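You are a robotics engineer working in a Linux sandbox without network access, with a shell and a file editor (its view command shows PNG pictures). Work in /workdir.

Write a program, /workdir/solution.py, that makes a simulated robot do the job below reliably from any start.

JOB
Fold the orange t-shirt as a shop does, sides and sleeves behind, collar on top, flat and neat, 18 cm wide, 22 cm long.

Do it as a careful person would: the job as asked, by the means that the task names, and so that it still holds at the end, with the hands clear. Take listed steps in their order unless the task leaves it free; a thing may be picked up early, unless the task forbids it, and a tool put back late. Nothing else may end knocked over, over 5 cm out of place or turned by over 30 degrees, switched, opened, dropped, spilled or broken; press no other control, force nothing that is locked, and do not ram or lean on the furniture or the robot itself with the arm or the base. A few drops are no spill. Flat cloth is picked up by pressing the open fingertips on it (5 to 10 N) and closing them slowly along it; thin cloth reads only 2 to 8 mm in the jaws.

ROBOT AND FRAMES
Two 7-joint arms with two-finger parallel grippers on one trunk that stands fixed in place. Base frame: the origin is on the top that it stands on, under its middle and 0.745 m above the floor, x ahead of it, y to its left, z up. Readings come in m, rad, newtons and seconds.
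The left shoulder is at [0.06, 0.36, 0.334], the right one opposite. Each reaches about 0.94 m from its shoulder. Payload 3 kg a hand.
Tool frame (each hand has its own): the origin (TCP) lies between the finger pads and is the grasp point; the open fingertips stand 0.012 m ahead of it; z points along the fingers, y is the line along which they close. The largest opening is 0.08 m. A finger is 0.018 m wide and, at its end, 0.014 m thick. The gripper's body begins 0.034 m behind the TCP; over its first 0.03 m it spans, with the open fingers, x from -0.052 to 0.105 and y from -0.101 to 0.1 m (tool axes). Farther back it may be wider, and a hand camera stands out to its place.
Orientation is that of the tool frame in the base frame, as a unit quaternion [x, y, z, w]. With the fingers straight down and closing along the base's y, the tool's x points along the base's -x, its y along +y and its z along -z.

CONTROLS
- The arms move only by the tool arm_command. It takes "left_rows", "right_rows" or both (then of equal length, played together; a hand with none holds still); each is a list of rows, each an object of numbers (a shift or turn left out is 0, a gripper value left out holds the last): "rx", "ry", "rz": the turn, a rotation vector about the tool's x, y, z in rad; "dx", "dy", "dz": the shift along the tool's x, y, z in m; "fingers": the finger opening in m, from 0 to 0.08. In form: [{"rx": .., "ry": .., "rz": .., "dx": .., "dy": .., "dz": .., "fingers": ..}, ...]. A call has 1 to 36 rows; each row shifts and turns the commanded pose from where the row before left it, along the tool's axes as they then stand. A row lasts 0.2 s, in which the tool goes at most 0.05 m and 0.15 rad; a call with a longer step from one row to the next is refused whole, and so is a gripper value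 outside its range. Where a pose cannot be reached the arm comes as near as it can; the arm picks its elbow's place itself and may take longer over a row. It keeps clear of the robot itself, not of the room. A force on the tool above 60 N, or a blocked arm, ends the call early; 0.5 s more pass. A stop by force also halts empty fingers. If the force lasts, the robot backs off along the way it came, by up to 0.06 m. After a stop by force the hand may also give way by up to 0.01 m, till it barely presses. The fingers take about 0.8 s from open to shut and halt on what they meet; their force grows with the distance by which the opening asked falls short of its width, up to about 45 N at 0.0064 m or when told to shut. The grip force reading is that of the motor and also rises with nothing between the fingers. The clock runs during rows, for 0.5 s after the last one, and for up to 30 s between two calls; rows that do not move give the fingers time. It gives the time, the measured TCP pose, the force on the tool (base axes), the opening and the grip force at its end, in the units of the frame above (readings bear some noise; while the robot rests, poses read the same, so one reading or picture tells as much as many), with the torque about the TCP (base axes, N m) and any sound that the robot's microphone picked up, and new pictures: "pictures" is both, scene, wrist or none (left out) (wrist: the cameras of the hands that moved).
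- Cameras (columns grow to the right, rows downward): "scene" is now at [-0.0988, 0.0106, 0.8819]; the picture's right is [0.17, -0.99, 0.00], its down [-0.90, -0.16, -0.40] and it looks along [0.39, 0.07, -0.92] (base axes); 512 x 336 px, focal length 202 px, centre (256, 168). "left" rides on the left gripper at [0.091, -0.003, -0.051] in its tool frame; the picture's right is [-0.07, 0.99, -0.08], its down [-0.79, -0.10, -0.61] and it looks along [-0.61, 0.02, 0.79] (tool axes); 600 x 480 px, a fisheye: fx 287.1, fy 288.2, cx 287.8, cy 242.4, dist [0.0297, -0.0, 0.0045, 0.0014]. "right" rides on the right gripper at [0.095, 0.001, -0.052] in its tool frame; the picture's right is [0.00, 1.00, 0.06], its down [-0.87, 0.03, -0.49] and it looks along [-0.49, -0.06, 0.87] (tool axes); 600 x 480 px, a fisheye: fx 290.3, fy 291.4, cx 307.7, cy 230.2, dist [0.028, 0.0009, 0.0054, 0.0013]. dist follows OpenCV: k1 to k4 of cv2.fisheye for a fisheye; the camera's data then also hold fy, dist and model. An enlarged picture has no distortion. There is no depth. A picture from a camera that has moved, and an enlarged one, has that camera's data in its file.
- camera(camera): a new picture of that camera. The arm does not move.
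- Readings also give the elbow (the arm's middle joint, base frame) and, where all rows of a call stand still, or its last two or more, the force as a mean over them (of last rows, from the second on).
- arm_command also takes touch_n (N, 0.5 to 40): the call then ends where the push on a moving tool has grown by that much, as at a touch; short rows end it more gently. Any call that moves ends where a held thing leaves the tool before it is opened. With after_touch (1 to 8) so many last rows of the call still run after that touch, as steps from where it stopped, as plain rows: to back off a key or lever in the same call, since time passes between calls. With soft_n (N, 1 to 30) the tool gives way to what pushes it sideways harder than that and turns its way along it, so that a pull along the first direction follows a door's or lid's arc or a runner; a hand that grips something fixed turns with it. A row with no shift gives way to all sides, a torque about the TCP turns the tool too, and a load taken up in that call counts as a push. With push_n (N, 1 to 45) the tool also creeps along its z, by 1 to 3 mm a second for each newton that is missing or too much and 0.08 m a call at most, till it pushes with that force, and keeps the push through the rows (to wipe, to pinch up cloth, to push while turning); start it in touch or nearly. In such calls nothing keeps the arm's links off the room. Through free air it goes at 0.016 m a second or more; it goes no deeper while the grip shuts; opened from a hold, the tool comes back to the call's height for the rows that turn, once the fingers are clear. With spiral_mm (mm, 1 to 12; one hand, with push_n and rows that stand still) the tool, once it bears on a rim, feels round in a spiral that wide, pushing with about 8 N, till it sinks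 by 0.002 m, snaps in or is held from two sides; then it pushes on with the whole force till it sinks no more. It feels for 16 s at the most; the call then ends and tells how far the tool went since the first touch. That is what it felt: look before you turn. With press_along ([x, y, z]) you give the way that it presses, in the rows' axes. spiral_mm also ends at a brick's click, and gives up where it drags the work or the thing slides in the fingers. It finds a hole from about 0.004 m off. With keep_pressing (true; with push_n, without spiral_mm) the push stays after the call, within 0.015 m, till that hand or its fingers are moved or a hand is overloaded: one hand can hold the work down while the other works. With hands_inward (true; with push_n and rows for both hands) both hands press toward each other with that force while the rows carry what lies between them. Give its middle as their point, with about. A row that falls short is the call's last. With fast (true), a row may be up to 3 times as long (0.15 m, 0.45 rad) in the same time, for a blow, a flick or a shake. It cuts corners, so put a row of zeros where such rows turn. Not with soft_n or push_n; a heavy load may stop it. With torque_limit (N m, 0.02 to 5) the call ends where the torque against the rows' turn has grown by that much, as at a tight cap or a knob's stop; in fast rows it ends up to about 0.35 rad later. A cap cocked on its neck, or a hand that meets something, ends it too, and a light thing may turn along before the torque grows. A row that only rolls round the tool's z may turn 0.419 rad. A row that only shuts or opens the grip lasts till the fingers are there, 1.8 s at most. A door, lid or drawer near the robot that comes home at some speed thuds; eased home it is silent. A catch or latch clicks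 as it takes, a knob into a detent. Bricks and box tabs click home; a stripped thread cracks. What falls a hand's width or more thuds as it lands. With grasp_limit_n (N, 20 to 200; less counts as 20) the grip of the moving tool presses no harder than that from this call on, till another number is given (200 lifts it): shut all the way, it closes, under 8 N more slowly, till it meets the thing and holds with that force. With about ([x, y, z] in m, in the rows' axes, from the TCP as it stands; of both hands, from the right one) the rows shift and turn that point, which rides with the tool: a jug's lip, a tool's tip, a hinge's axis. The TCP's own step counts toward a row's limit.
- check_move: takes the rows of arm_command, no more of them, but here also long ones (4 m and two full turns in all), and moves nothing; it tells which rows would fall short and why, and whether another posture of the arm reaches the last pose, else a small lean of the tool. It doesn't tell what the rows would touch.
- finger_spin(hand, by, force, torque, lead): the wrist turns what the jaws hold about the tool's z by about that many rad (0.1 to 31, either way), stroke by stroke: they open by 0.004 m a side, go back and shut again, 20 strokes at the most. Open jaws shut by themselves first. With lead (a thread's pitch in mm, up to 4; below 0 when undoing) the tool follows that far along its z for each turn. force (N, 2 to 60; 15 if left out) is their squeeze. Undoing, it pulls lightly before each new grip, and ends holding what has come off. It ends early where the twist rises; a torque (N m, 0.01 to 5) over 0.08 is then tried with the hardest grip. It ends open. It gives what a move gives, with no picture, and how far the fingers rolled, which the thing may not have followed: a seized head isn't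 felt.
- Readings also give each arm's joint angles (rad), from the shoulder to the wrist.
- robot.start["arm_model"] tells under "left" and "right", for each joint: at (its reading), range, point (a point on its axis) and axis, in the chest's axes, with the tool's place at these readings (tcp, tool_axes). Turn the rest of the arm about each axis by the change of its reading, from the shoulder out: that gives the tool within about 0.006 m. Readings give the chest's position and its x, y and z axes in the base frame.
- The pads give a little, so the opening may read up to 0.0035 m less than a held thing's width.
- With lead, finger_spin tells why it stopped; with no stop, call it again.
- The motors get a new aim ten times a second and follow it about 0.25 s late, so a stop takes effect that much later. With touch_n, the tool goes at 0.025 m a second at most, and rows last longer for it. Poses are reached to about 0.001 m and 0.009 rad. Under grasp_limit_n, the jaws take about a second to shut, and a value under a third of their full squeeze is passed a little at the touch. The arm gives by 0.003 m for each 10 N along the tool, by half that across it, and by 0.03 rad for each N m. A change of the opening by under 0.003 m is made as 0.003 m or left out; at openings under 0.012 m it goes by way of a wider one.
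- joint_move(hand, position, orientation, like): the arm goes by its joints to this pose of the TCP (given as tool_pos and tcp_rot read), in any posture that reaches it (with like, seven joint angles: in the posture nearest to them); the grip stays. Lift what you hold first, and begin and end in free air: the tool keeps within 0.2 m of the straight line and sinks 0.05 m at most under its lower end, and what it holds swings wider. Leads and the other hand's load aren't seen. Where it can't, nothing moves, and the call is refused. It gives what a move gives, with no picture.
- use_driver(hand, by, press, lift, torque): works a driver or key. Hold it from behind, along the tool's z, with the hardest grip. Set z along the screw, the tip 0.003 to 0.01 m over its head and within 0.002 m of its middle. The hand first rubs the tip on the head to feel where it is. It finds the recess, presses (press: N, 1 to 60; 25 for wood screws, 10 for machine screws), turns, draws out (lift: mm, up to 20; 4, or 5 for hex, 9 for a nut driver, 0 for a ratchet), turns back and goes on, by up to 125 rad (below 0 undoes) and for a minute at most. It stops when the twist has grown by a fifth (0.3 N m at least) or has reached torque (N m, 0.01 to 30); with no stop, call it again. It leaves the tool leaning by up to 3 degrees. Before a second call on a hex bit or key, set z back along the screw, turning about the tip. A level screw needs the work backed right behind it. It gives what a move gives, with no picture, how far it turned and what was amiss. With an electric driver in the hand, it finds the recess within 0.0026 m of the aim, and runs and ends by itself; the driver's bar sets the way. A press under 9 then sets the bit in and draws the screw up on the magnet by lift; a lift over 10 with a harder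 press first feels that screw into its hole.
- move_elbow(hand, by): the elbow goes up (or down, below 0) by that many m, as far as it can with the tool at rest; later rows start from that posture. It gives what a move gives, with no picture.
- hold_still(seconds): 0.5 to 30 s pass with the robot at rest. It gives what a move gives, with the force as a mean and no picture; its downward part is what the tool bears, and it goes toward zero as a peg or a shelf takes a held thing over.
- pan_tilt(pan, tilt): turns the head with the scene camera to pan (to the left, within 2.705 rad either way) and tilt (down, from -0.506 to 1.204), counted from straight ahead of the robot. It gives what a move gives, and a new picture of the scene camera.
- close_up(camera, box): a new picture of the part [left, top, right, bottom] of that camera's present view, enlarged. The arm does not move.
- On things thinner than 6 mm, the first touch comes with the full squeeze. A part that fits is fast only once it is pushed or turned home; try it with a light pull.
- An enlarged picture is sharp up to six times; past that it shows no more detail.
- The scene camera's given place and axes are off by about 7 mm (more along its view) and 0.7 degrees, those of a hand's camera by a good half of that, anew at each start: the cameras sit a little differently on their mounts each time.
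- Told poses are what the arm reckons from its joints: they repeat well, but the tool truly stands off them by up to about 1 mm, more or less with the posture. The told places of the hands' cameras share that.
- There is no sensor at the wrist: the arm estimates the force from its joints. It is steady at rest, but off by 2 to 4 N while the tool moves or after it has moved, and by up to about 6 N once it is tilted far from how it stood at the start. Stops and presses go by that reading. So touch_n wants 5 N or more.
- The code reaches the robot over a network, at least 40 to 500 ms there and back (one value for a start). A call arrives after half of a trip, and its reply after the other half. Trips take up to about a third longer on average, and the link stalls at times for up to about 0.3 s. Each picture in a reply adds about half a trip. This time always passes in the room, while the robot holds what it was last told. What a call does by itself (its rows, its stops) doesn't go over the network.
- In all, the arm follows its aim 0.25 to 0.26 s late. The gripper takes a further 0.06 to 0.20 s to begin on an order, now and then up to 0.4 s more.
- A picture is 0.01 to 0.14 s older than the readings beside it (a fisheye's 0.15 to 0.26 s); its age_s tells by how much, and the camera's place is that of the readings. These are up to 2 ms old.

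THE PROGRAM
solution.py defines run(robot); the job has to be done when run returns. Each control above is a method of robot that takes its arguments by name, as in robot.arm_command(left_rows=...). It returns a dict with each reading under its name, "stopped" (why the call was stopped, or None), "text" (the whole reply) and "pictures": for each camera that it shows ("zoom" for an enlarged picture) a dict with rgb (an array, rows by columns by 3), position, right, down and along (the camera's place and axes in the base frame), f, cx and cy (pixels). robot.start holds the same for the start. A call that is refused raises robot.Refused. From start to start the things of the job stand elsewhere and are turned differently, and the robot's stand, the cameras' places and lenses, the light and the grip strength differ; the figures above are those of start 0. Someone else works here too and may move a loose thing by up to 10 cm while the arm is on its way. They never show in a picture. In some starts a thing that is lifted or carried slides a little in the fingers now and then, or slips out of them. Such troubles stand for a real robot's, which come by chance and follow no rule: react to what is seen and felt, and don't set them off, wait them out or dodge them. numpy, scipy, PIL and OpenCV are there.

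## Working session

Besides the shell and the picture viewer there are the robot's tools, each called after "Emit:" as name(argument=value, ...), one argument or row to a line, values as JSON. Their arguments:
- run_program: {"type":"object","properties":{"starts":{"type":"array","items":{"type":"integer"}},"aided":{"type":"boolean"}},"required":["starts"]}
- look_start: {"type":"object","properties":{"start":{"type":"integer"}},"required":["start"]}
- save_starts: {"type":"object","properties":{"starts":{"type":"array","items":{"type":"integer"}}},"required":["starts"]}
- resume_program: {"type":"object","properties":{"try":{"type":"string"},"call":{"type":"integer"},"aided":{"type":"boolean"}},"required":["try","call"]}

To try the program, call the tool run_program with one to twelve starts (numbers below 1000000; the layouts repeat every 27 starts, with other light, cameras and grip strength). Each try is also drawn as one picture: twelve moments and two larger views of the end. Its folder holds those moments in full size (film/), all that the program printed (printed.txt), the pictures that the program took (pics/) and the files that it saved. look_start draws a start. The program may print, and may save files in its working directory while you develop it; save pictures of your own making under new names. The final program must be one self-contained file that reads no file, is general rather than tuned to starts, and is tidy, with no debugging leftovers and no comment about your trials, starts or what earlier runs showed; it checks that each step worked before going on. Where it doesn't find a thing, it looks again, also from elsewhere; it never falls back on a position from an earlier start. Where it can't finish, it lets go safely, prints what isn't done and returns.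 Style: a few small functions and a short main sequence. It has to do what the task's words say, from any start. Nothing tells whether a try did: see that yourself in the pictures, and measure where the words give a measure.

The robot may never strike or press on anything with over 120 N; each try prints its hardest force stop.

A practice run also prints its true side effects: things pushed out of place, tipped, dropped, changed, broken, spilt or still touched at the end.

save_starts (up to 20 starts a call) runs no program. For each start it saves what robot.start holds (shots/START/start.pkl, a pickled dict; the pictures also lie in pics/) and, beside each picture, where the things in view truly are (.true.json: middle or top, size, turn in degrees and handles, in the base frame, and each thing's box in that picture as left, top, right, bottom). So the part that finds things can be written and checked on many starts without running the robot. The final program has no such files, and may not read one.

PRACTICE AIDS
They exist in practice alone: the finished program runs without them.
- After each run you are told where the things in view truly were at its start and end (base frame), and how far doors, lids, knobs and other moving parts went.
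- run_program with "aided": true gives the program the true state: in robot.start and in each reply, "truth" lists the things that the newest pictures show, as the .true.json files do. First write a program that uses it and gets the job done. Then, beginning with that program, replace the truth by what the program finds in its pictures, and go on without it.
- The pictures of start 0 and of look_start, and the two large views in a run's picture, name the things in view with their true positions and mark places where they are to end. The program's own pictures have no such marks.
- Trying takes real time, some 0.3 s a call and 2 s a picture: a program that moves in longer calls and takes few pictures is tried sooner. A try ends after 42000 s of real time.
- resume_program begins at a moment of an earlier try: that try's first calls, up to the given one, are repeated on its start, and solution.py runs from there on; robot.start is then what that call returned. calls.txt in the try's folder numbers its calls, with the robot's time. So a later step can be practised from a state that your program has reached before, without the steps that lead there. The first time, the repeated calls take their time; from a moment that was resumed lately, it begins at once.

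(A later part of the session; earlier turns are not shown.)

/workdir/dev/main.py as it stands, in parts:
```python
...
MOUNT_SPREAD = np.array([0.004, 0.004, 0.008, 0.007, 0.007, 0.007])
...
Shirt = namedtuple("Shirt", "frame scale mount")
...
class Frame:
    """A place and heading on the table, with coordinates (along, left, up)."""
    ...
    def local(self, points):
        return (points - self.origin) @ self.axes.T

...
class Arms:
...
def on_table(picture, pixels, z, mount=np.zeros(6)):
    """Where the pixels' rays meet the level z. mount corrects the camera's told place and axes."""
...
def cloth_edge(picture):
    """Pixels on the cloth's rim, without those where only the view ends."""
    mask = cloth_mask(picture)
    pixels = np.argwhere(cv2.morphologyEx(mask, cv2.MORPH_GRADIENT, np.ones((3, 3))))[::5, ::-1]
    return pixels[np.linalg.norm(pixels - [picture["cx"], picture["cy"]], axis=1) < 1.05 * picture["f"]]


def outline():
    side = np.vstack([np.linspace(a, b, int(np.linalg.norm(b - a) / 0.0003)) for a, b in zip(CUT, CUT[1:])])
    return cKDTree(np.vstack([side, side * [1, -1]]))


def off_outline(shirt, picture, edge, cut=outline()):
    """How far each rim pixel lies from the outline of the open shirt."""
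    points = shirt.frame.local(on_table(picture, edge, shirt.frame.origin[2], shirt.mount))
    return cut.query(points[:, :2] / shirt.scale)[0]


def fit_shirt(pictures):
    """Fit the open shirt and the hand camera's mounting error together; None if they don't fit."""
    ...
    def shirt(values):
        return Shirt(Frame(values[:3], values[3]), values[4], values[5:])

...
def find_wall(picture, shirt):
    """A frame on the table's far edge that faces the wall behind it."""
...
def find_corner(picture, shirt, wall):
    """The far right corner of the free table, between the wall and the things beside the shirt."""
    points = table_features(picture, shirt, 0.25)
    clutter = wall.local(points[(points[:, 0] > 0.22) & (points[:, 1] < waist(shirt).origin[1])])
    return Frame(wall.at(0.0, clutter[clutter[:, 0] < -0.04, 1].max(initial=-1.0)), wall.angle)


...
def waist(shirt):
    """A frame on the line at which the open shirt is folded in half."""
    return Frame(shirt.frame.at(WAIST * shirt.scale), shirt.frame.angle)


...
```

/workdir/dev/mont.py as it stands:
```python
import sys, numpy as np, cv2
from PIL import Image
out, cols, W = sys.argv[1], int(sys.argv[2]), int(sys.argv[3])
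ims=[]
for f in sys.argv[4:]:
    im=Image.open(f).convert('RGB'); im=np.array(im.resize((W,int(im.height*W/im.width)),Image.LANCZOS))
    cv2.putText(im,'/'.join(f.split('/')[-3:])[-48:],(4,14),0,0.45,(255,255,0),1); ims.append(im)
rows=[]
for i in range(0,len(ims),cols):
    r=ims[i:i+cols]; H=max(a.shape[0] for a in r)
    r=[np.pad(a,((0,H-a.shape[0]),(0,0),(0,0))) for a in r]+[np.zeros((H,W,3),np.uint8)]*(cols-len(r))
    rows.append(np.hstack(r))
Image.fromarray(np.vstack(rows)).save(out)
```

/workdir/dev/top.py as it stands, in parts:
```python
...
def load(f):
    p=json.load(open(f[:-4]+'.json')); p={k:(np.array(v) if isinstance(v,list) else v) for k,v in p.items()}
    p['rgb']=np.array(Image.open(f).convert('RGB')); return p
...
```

```bash
cd /workdir; cat > dev/sm2.py <<'EOF'
import sys,re,json,glob,numpy as np
for R in sorted(glob.glob(f'runs/{sys.argv[1]}_start*'),key=lambda r:int(r.split('start')[-1])):
    log=open(R+'/log.txt').read(); T=[json.loads(l) for l in open(R+'/truth.jsonl')]; z0=T[0]['neck'][2]-0.001
    W=lambda key:['/'.join('%.1f'%(1000*float(w)) for w in re.findall(r' w(0\.\d+)',l)) for l in log.split('\n') if re.match(r'#\d+ '+key,l)]
    s=int(R.split('start')[-1])
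    print(s,s%27,*W('pinch'),'half',re.findall(r'MEASURE.*?hi \[\s*(\d+)',log)[0],'tops',[round(1000*(t['top_z']-z0)) for t in T if re.match('picture/rim/measure/(pat|check)|to_height/pat',t['tag'])]+[round(1000*(T[-1]['top_z']-z0))],
      'W',[int(b)-int(a) for a,b in re.findall(r'MEASURE.*?lo \[\s*\S+\s+(-?\d+).*?hi \[\s*\S+\s+(\d+)',log)[1:]],*re.findall(r'STILL \w+ (.*)',log))
EOF
python dev/sm2.py 021; python dev/rect.py 021; grep -h '  !' runs/021_*/log.txt | cut -c1-150 | sed 's/[0-9.]\+/N/g' | sort | uniq -c; python dev/mont.py dev/m.png 3 512 $(ls runs/021_start4043/pics/*scene.png | tail -3)
```

```text
2700 0 3.7/4.4 7.5/7.5 half 232 tops [36, 27, 27, 26, 26] W [193, 195] 458 [ 4.8  8.9 10.2 13.9] 409 [ 2.5  4.1  6.7 41.6]
2892 3 3.9/4.4 7.5/8.1 half 227 tops [30, 30, 27, 27, 27] W [184, 181] 406 [3.4 8.2 8.6 9.1] 342 [ 2.7  4.   4.8 10.8]
3082 4 4.9/4.7 6.8/7.8 half 219 tops [31, 31, 27, 26, 26] W [175, 175] 465 [ 3.9  8.2  9.4 10. ] 380 [ 3.   4.3  5.2 29.1]
3274 7 3.1/4.4 7.5/7.5 half 222 tops [29, 27, 28, 28, 28] W [188, 188] 398 [1.4 3.5 3.9 4.5] 339 [ 2.7  3.8  4.9 15.4]
3465 9 5.2/4.4 7.2/7.2 half 224 tops [34, 28, 27, 26, 26] W [183, 183] 436 [1.6 5.2 5.8 6.3] 352 [ 2.7  4.   5.  11.5]
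3658 13 3.4/3.0 6.5/6.8 half 225 tops [48, 32, 33, 34, 34] W [192, 193] 421 [1.6 3.3 3.8 4.4] 360 [ 2.3  3.3  4.6 16.4]
3853 19 3.9/4.2 6.2/7.0 half 229 tops [35, 35, 34, 34, 34] W [180, 177] 449 [2.2 3.5 3.8 4.8] 463 [ 3.2  4.8  6.1 15.7]
4043 20 6.0/5.0 7.3/7.6 half 220 tops [32, 29, 28, 29, 29] W [188, 187] 438 [1.2 3.7 4.2 4.9] 351 [ 3.   4.1  4.8 21.1]
4233 21 3.5/4.6 6.8/6.8 half 225 tops [30, 29, 26, 25, 25] W [185, 184] 419 [1.4 4.6 5.  5.5] 400 [ 2.9  4.6  5.9 11.4]
4423 22 5.0/4.6 8.4/8.1 half 225 tops [34, 27, 27, 26, 26] W [188, 189] 443 [2.3 3.1 3.6 6.7] 487 [ 2.8  5.9 10.5 30.3]
4613 23 3.7/3.7 7.1/7.1 half 225 tops [36, 29, 28, 28, 28] W [197, 195] 437 [2.3 3.5 4.1 4.8] 283 [2.1 3.3 4.5 6.8]
4803 24 4.8/4.8 8.8/8.2 half 223 tops [40, 31, 32, 32, 32] W [193, 195] 427 [1.8 3.  3.5 4.1] 340 [ 2.8  4.1  5.5 16.4]
```

View /workdir/dev/m1.png

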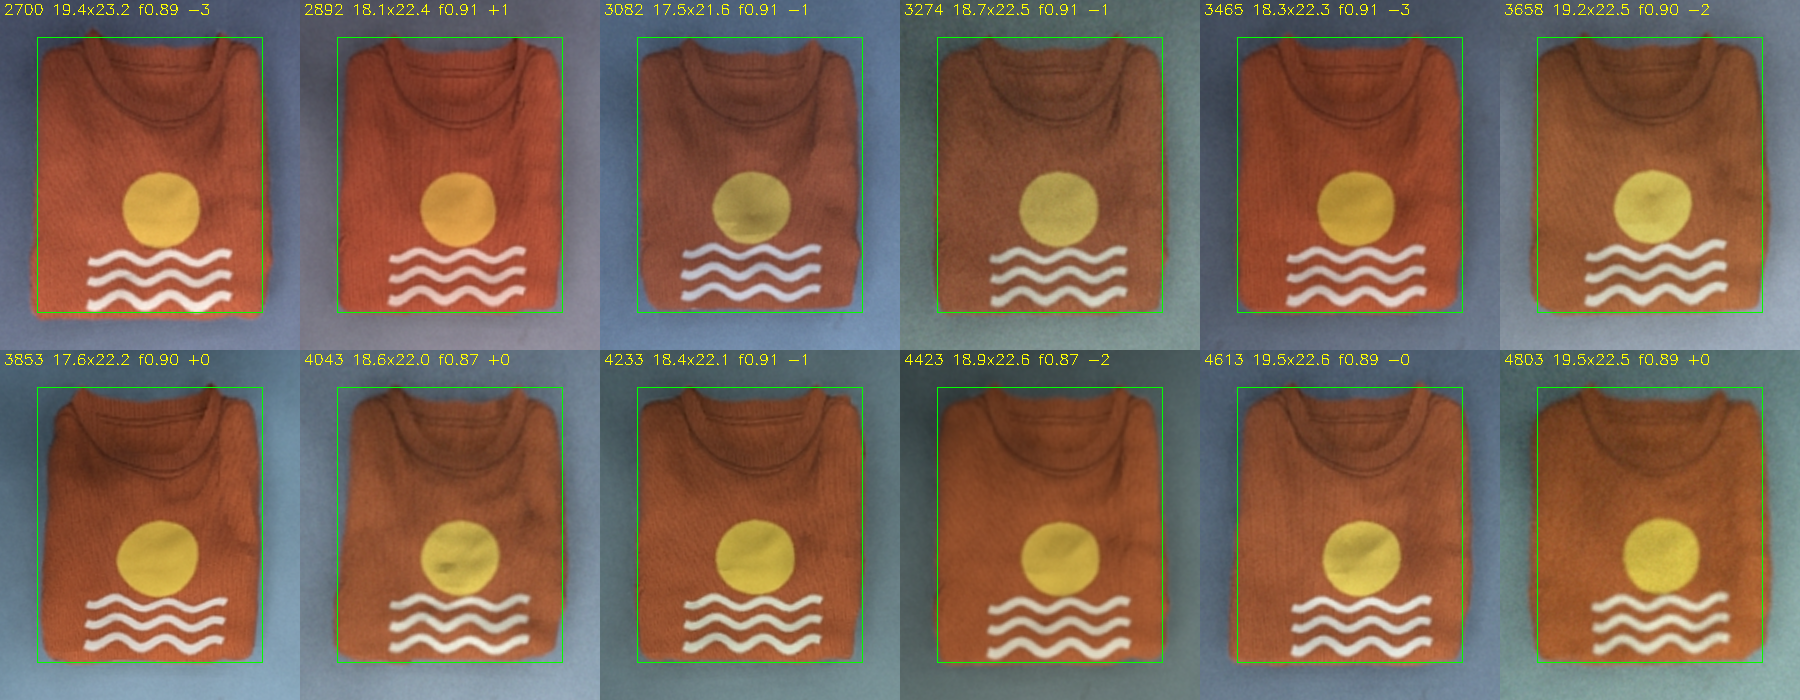

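View /workdir/dev/m.png

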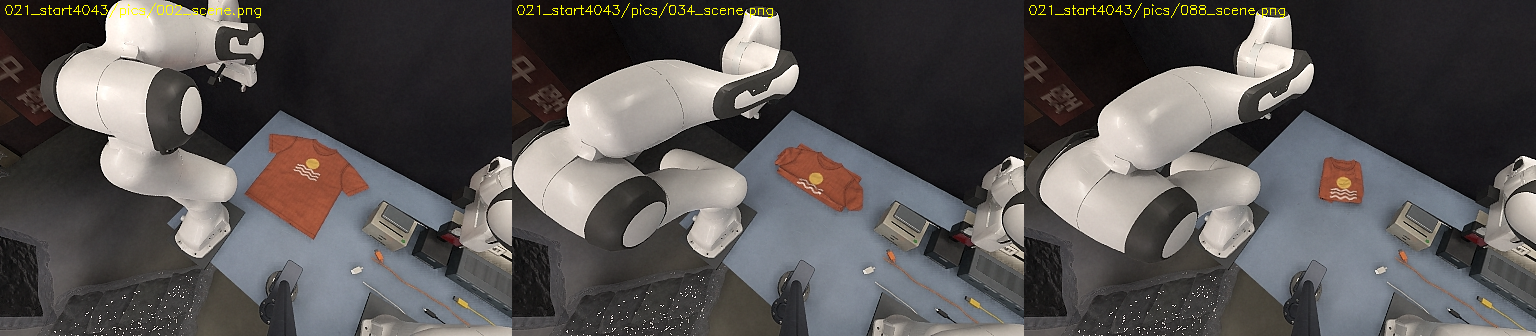

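```bash
cd /workdir; cat > dev/t11.py <<'EOF'
import sys,glob,re,pickle; sys.path.insert(0,'/workdir/dev')
from top import *
from main import *
rows=[]
for f in glob.glob('runs/0[12]*/pics/*scene.png')+glob.glob('shots/*/pics/*scene.png')+[f for f in glob.glob('runs/01[89]*/pics/*left.png')+glob.glob('runs/021*/pics/*left.png') if '000_' not in f]:
    rgb=np.array(Image.open(f).convert('RGB'))
    red,g,blue=cv2.split(cv2.GaussianBlur(rgb.astype(np.float32),(0,0),0.8))
    o=cv2.morphologyEx(((red-blue)/(red+blue+20)>0.2).astype(np.uint8),cv2.MORPH_OPEN,np.ones((3,3)))
    n,lab=cv2.connectedComponents(o)
    if n<3: continue
    area=np.bincount(lab.ravel())[1:]; w=np.bincount(lab.ravel(),((red-blue)**2).ravel())[1:]; k=np.argsort(-w); j=[i for i in np.argsort(-area) if i!=k[0]][0]
    m=lab==k[0]+1
    rows.append((area[j]/area[k[0]],w[k[1]]/w[k[0]],np.percentile((red-blue)[lab==j+1],90),np.percentile((red-blue)[m],2),np.median((red-blue)[m]),np.median(((red-blue)/(red+blue+20))[m]),f))
for key in (0,1):
    for cam in ('scene','left'):
        for r in sorted([r for r in rows if cam in r[-1]],key=lambda r:-r[key])[:4]: print(np.round(r[:-1],2),r[-1])
    print()
for key in (3,5):
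  for r in sorted(rows,key=lambda r:r[key])[:4]: print(np.round(r[:-1],2),r[-1])
print(len(rows))
X=[]
for R in sorted(glob.glob('runs/021_*')+glob.glob('runs/019_*')):
    log=open(R+'/log.txt').read(); T=[json.loads(l) for l in open(R+'/truth.jsonl')]; z0=T[0]['neck'][2]-0.001
    zs=[float(x.split()[-1])-z0 for x in re.findall(r'SPOT \[(.*?)\]',log)]; o=pickle.load(open(R+'/shirt.pkl','rb'))
    print(R[5:],np.round(1000*np.array(zs+[o[0][2]-z0]),1),'%.3f'%o[2],re.findall(r'(\d+\.\d) cm',open(R+'/printed.txt').read()),T[-1]['lies_open'],re.findall(r'MEASURE.*rel (.*)',log)[0],re.findall(r'LOCAL.*neck (\[.*?\])',log)[0])
EOF
python dev/t11.py
```

```text
[ 1.73  0.09 24.44 48.08 87.74  0.4 ] runs/021_start4043/pics/088_scene.png
[ 1.13  0.77 74.64 19.65 79.07  0.4 ] runs/015_start15/pics/028_scene.png
[1.090e+00 4.000e-02 2.434e+01 4.722e+01 8.838e+01 4.100e-01] runs/019_start3/pics/088_scene.png
[ 0.93  0.08 29.41 36.01 69.76  0.41] runs/015_start18/pics/028_scene.png
[ 1.78  0.84 60.95  6.75 63.29  0.36] runs/019_start3/pics/064_left.png
[  0.4    0.93 102.77   9.3   44.77   0.3 ] runs/019_start5/pics/049_left.png
[  0.3    0.73 128.79   9.96  52.62   0.38] runs/019_start1/pics/066_left.png
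[  0.3    0.66 107.75   8.56  52.19   0.34] runs/019_start6/pics/065_left.png

[ 1.13  0.77 74.64 19.65 79.07  0.4 ] runs/015_start15/pics/028_scene.png
[ 0.12  0.32 39.31 13.14 24.16  0.34] runs/012_start11/pics/012_scene.png
[ 0.12  0.32 39.31 13.14 24.16  0.34] runs/010_start11/pics/012_scene.png
[ 0.34  0.22 89.27 38.38 99.62  0.5 ] runs/017_start22/pics/024_scene.png
[  0.4    0.93 102.77   9.3   44.77   0.3 ] runs/019_start5/pics/049_left.png
[ 1.78  0.84 60.95  6.75 63.29  0.36] runs/019_start3/pics/064_left.png
[ 0.24  0.8  79.98 10.34 37.91  0.27] runs/019_start12/pics/065_left.png
[  0.3    0.73 128.79   9.96  52.62   0.38] runs/019_start1/pics/066_left.png

[ 1.78  0.84 60.95  6.75 63.29  0.36] runs/019_start3/pics/064_left.png
[ 0.    0.   81.7   7.13 43.97  0.29] runs/019_start5/pics/042_left.png
[ 0.    0.   95.96  7.37 50.83  0.39] runs/019_start18/pics/049_left.png
[  0.     0.   125.17   7.49  64.52   0.38] runs/019_start26/pics/068_left.png
[ 0.23  0.2  40.48 20.77 27.99  0.26] runs/017_start7/pics/044_scene.png
[5.000e-02 7.000e-02 6.046e+01 9.410e+00 3.476e+01 2.600e-01] runs/018_start12/pics/059_left.png
[ 0.24  0.8  79.98 10.34 37.91  0.27] runs/019_start12/pics/065_left.png
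[3.000e-02 4.000e-02 5.627e+01 1.074e+01 3.467e+01 2.800e-01] runs/019_start12/pics/058_left.png
606
019_start1 [-2.6  0.2  1.4] 0.990 ['17.8', '22.7'] 0.27 [-127.    0.] -0.1 [216, 1, 8]
019_start10 [-2.3  0.7 16.2] 0.974 ['17.9', '21.9'] 0.27 [-117.   -4.] 0.3 [199, -4, 8]
019_start11 [-2.7  0.8  7.5] 0.996 ['18.0', '22.0'] 0.26 [-119.    1.] 1.4 [203, -1, 13]
019_start12 [-1.8  0.6 12.3] 0.961 ['18.4', '21.8'] 0.28 [-123.   -0.] -1.1 [205, -2, 9]
019_start14 [-2.4  0.8  8.4] 0.970 ['18.3', '22.2'] 0.27 [-119.    1.] -0.8 [209, 1, 8]
019_start15 [-1.7  0.9  7.1] 0.998 ['18.1', '22.6'] 0.27 [-123.    2.] 1.0 [204, -6, 8]
019_start17 [-1.4  1.3  2.4] 0.992 ['18.0', '22.9'] 0.26 [-120.   -0.] 0.5 [209, -2, 8]
019_start18 [-2.2  0.9  3.7] 1.005 ['18.7', '23.3'] 0.27 [-130.    1.] -0.9 [215, 4, 8]
019_start26 [-1.7  1.5  5.4] 0.995 ['19.4', '22.6'] 0.28 [-125.    1.] 1.2 [206, -1, 8]
019_start3 [-1.8  0.7  7. ] 0.976 ['20.5', '23.7'] 0.27 [-121.   -0.] 0.1 [204, -2, 9]
019_start5 [-1.7  1.1 10.6] 0.991 ['18.3', '22.2'] 0.27 [-119.    1.] -0.0 [202, 0, 9]
019_start6 [-2.   1.   7.7] 0.967 ['17.5', '22.0'] 0.26 [-122.    1.] -0.2 [205, 3, 8]
021_start2700 [-2.   0.2  0.4] 1.013 ['19.5', '23.3'] 0.28 [-131.    2.] 0.1 [215, -6, 9]
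021_start2892 [-1.8  1.2 11.1] 0.978 ['18.2', '22.4'] 0.27 [-124.    1.] -0.8 [212, -3, 9]
021_start3082 [-1.9  1.4  6.9] 0.981 ['17.6', '21.6'] 0.26 [-116.   -2.] 1.7 [205, 0, 8]
021_start3274 [-2.4  0.5  4.1] 0.995 ['18.8', '22.5'] 0.28 [-124.    1.] -0.5 [209, 1, 7]
021_start3465 [-1.3  1.6  9.2] 0.986 ['18.3', '22.4'] 0.28 [-119.    2.] -0.3 [210, -3, 9]
021_start3658 [-1.5  1.2  6.4] 0.995 ['19.3', '22.5'] 0.28 [-124.    2.] -0.1 [209, 3, 8]
021_start3853 [-2.2  0.7  5.8] 0.998 ['17.7', '22.2'] 0.26 [-125.    1.] 0.8 [215, -1, 6]
021_start4043 [-1.7  1.2  5.2] 0.996 ['18.7', '22.0'] 0.27 [-118.   -3.] 1.7 [207, -2, 8]
021_start4233 [-2.6  0.4  6.6] 0.993 ['18.4', '22.1'] 0.27 [-123.    0.] 0.1 [211, -2, 9]
021_start4423 [-2.2  0.5 -2.1] 1.001 ['18.9', '22.7'] 0.27 [-122.   -0.] 0.4 [209, -7, 9]
021_start4613 [-1.6  1.2  8.9] 0.993 ['19.5', '22.6'] 0.29 [-120.    0.] -0.2 [209, 3, 9]
021_start4803 [-2.3  0.7  0.9] 0.993 ['19.5', '22.6'] 0.29 [-122.    0.] 0.5 [211, -2, 7]
```

```bash
cd /workdir; cat > dev/acc.py <<'EOF'
# size of the folded shirt, with the camera's mount calibrated on the true open shirt
import sys,glob,re,pickle; sys.path.insert(0,'/workdir/dev')
from top import *
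from main import *
from multiprocessing import Pool
def one(R):
    T=[json.loads(l) for l in open(R+'/truth.jsonl')]; t=T[0]; z0=t['neck'][2]-0.001; log=open(R+'/log.txt').read()
    if 'check' not in log: return None
    c=np.array(t['own_corners']); hem=(c[0]+c[1])/2; d=np.array(t['neck'])-hem; F=Frame(np.r_[hem[:2],z0+0.002],np.arctan2(d[1],d[0]))
    fs=sorted(glob.glob(R+'/pics/*left.png')); V=[(p,cloth_edge(p)) for p in map(load,fs[1:4])]
    m=least_squares(lambda m:np.r_[np.concatenate([off_outline(Shirt(F,1.0,m),*v) for v in V])/0.003,m/MOUNT_SPREAD],np.zeros(6),loss='cauchy',x_scale=MOUNT_SPREAD).x
    pic=load(fs[-1]); pts=on_table(pic,cloth_edge(pic),z0+0.012,m); ang=np.radians(float(re.findall(r'SPOT.*ang (\S+)',log)[-1]))
    cc,wh,a=cv2.minAreaRect(pts[:,:2].astype(np.float32)); G=Frame([*cc,z0],ang+(np.radians(a)-ang+np.pi/4)%(np.pi/2)-np.pi/4); P=G.local(pts); L,W,_=np.ptp(P,axis=0)
    mid=P[abs(P[:,0])<0.08,1]; Wm=np.median(mid[mid>0])-np.median(mid[mid<0]); mid=P[abs(P[:,1])<0.07,0]; Lm=np.median(mid[mid>0])-np.median(mid[mid<0])
    e=T[-1]; C=G.local(np.array(e['corners'])); own=G.local(np.array(e['own_corners'])); neck=G.local(np.array(e['neck']))
    near=P[cKDTree(P[:,:2]).query(C[:,:2])[1]]; out=np.mean(np.linalg.norm(near[:,:2],axis=1)-np.linalg.norm(C[:,:2],axis=1))
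    S=Frame(np.array(re.findall(r'SPOT \[(.*?)\]',log)[-1].split(),float),ang)
    tr=[S.local(np.array(t['own_corners'][0]))[1] for t in T if t['tag'].startswith('carry/fold_sides')][-3:]
    v=re.findall('VARIANT (.*)',log)
    return (v[0] if v else ''),R[5:],1000*np.array([W,L,Wm,Lm,e['top_z']-z0,C[:,2].mean(),out,neck[1],own[0,1]-neck[1],own[1,1]-neck[1],own[0,0]-neck[0],own[1,0]-neck[0],own[3,0],*tr])
if __name__=='__main__':
    rs=sorted([r for r in Pool(8).map(one,[R for a in sys.argv[1:] for R in glob.glob(f'runs/{a}_start*')]) if r],key=lambda r:r[:2])
    print(' '*16,*['%4s'%h for h in 'W L Wmed Lmed top rimz out neck hemL hemR alL alR slv out apex end'.split()])
    for v in sorted({r[0] for r in rs}):
        g=[r for r in rs if r[0]==v]
        for r in g: print('%-16s'%r[1],*['%4.0f'%x for x in r[2]])
        print('%-16s'%'  mean',*['%4.0f'%x for x in np.mean([r[2] for r in g],0)],v)
EOF
OMP_NUM_THREADS=1 python dev/acc.py 021
```

```text
                    W    L Wmed Lmed  top rimz  out neck hemL hemR  alL  alR  slv  out apex  end
021_start2700     195  233  185  219   26   12    1   -9   16    4  -13   -9    9   15   14   -0
021_start2892     189  234  183  222   27   12    1   -6    1   -5  -19   -2    7    1   -3  -11
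021_start3082     182  223  177  212   26   13   -0   -1   -5   -7  -13   -5   19   -7   -7  -17
021_start3274     193  231  188  218   28   14    0   -3    5   -5  -20   -3    5    4   -0  -11
021_start3465     190  232  184  221   26   12    0   -2    5   -4  -17   -6    6   11    6   -8
021_start3658     197  231  190  220   34   16   -0    2    1  -11  -19   -8    4    7    2   -6
021_start3853     181  228  174  216   34   10    0    3  -18   -1  -30   -7  -37   -9  -11  -24
021_start4043     191  226  179  214   29   12    1   -8  -11    2  -26   -6   -4   -7   -8  -22
021_start4233     189  228  185  216   25   15    1   -3    3   -5  -18   -3    8   -1   -1  -15
021_start4423     193  230  186  210   26   14   -1   -6    6    2  -15   -4   10   10    3   -9
021_start4613     201  233  189  220   28   15   -0   -5    5  -10  -25   -5   -8   11    6   -6
021_start4803     200  232  195  218   32   12   -0   -5   12   -0  -20  -12    8    6    2   -1
  mean            192  230  185  217   28   13    0   -4    2   -3  -20   -6    2    3    0  -11 
```

```bash
cd /workdir; cat > dev/t12.py <<'EOF'
import sys,glob,re,pickle; sys.path.insert(0,'/workdir/dev')
from top import *
import main; from main import *
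from multiprocessing import Pool
def one(R):
    fs=sorted(glob.glob(R+'/pics/*left.png')); P=list(map(load,fs[1:4])); s=fit_shirt(P); wall=find_wall(P[2],s); tf=table_features; out=[]; w=[]
    for c in (0.25,0.12,0.15,0.2,0.35,0.5):
        main.table_features=lambda p,sh,_:tf(p,sh,c); out.append(find_corner(P[1],s,wall).local(waist(s).origin)[1])
    for c in (0.5,0.2,0.3,0.7,0.9):
        main.table_features=lambda p,sh,_:tf(p,sh,c); w.append(find_wall(P[2],s).local(waist(s).origin)[0])
    main.table_features=tf
    fit=min(np.mean(off_outline(s,p,cloth_edge(p))<0.012) for p in P)
    return R[5:],1000*(np.array(out[1:])-out[0]),1000*(np.array(w[1:])-w[0]),fit,out[0]
rs=Pool(8).map(one,sorted(R for a in sys.argv[1:] for R in glob.glob(f'runs/{a}_*')))
for k in (1,2):
    A=np.array([r[k] for r in rs]); print('min',A.min(0).round(),'med',np.median(A,0).round(),'max',A.max(0).round(),'n>15mm',(abs(A)>15).sum(0),len(A))
for r in rs:
    if abs(r[1][1:4]).max()>15 or r[3]<0.93: print(r[0],r[1].round(),r[2].round(),'%.2f %.3f'%r[3:])
EOF
OMP_NUM_THREADS=1 python dev/t12.py 015 017 018 019 021; grep -c "left the tool" runs/01[89]*/log.txt runs/021*/log.txt | grep -v ":0"
```

```text
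min [-145.  -64.   -9.    0.    2.] med [-22. -10.  -4.   6.  12.] max [-4. -2. -0. 15. 54.] n>15mm [45 11  0  0 22] 60
min [  2.   1. -12. -12.] med [ 2.  1. -1. -2.] max [ 8.  4. -1. -2.] n>15mm [0 0 0 0] 60
015_start11 [-25. -19.  -6.   6.  12.] [ 2.  1. -1. -2.] 1.00 0.311
017_start13 [-22. -20.  -1.   2.   6.] [ 2.  2. -1. -2.] 1.00 0.316
017_start25 [-27. -22.  -6.   2.   5.] [ 2.  1. -1. -2.] 1.00 0.307
018_start1 [-28. -26.  -9.   6.  13.] [ 3.  2. -1. -2.] 1.00 0.299
018_start13 [-21. -17.  -2.   2.   7.] [ 2.  1. -1. -2.] 1.00 0.316
018_start25 [-26. -19.  -7.   2.   7.] [ 2.  1. -1. -2.] 1.00 0.305
019_start1 [-29. -26.  -9.   7.  11.] [ 2.  1. -1. -2.] 1.00 0.299
019_start11 [-22. -18.  -6.   6.  14.] [ 2.  1. -1. -2.] 1.00 0.310
019_start15 [-28. -16.  -3.   8.  10.] [ 2.  1. -1. -2.] 1.00 0.303
021_start3082 [-72. -64.  -3.   2.   3.] [ 3.  1. -2. -3.] 1.00 0.255
021_start3274 [-27. -19.  -4.   4.   6.] [ 2.  1. -1. -2.] 1.00 0.304
```

```bash
cd /workdir; cat > dev/t10.py <<'EOF'
import sys,glob,re,pickle; sys.path.insert(0,'/workdir/dev')
from top import *
from main import *
O=outline().data; out={1:[],2:[]}; h=float(sys.argv[1]); q=int(sys.argv[2])
for R in sorted(glob.glob('runs/021_*')):
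    o,a,s,m=pickle.load(open(R+'/shirt.pkl','rb')); F=Frame(o,a); log=open(R+'/log.txt').read()
    tags=re.findall(r'#\d+ picture/(\S+)',log); fs=sorted(glob.glob(R+'/pics/*left.png'))[1:]; P=dict(zip(tags,fs))
    def rimof(f,h,row=999):
        p=load(f); e=cloth_edge(p); return on_table(p,e[e[:,1]<row],o[2]+h,m)
    st=[f for t,f in zip(tags,fs) if 'lies_still' in t]; me=[f for t,f in zip(tags,fs) if 'measure' in t]
    for k in (1,2):
        ref=o+s*O@F.axes[:2] if k==1 else rimof(me[0],0.006)
        pts=rimof(st[k-1],h,300); T=cKDTree(ref[:,:2])
        out[k].append([[1000*np.percentile(T.query(pts[:,:2]+r*np.array([np.cos(t),np.sin(t)]))[0],q) for t in np.arange(8)*np.pi/4] for r in (0,0.015,0.025,0.04,0.07)])
for k in out:
    A=np.array(out[k]); print(h,q,k,'min',A.min((0,2)).round(),'10%',np.percentile(A,10,axis=(0,2)).round(),'med',np.median(A,(0,2)).round(),'max',A.max((0,2)).round())
EOF
for a in "0.002 80" "0 80" "-0.003 80" "0 85"; do python dev/t10.py $a; done
```

```text
0.002 80 1 min [ 3.  7. 17. 28. 48.] 10% [ 3. 11. 19. 31. 53.] med [ 4. 14. 23. 36. 64.] max [ 9. 23. 33. 47. 76.]
0.002 80 2 min [ 3.  8. 14. 23. 35.] 10% [ 4. 11. 17. 26. 46.] med [ 5. 13. 21. 35. 59.] max [ 7. 18. 28. 42. 71.]
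0.0 80 1 min [ 3.  8. 17. 27. 49.] 10% [ 3. 11. 18. 31. 52.] med [ 4. 14. 23. 37. 64.] max [10. 23. 32. 47. 75.]
0.0 80 2 min [ 4.  8. 15. 22. 36.] 10% [ 4. 11. 17. 26. 47.] med [ 4. 14. 22. 35. 59.] max [ 8. 19. 28. 42. 71.]
-0.003 80 1 min [ 3.  7. 16. 26. 47.] 10% [ 3. 11. 19. 31. 53.] med [ 4. 14. 23. 37. 65.] max [11. 23. 33. 48. 75.]
-0.003 80 2 min [ 4.  8. 14. 22. 37.] 10% [ 4. 11. 17. 27. 48.] med [ 5. 14. 23. 35. 60.] max [11. 23. 32. 45. 73.]
0.0 85 1 min [ 3.  9. 18. 30. 50.] 10% [ 4. 13. 21. 32. 55.] med [ 4. 15. 24. 38. 66.] max [13. 28. 38. 53. 82.]
0.0 85 2 min [ 4.  9. 15. 26. 41.] 10% [ 5. 12. 19. 29. 51.] med [ 6. 15. 23. 37. 64.] max [15. 25. 35. 49. 74.]
```

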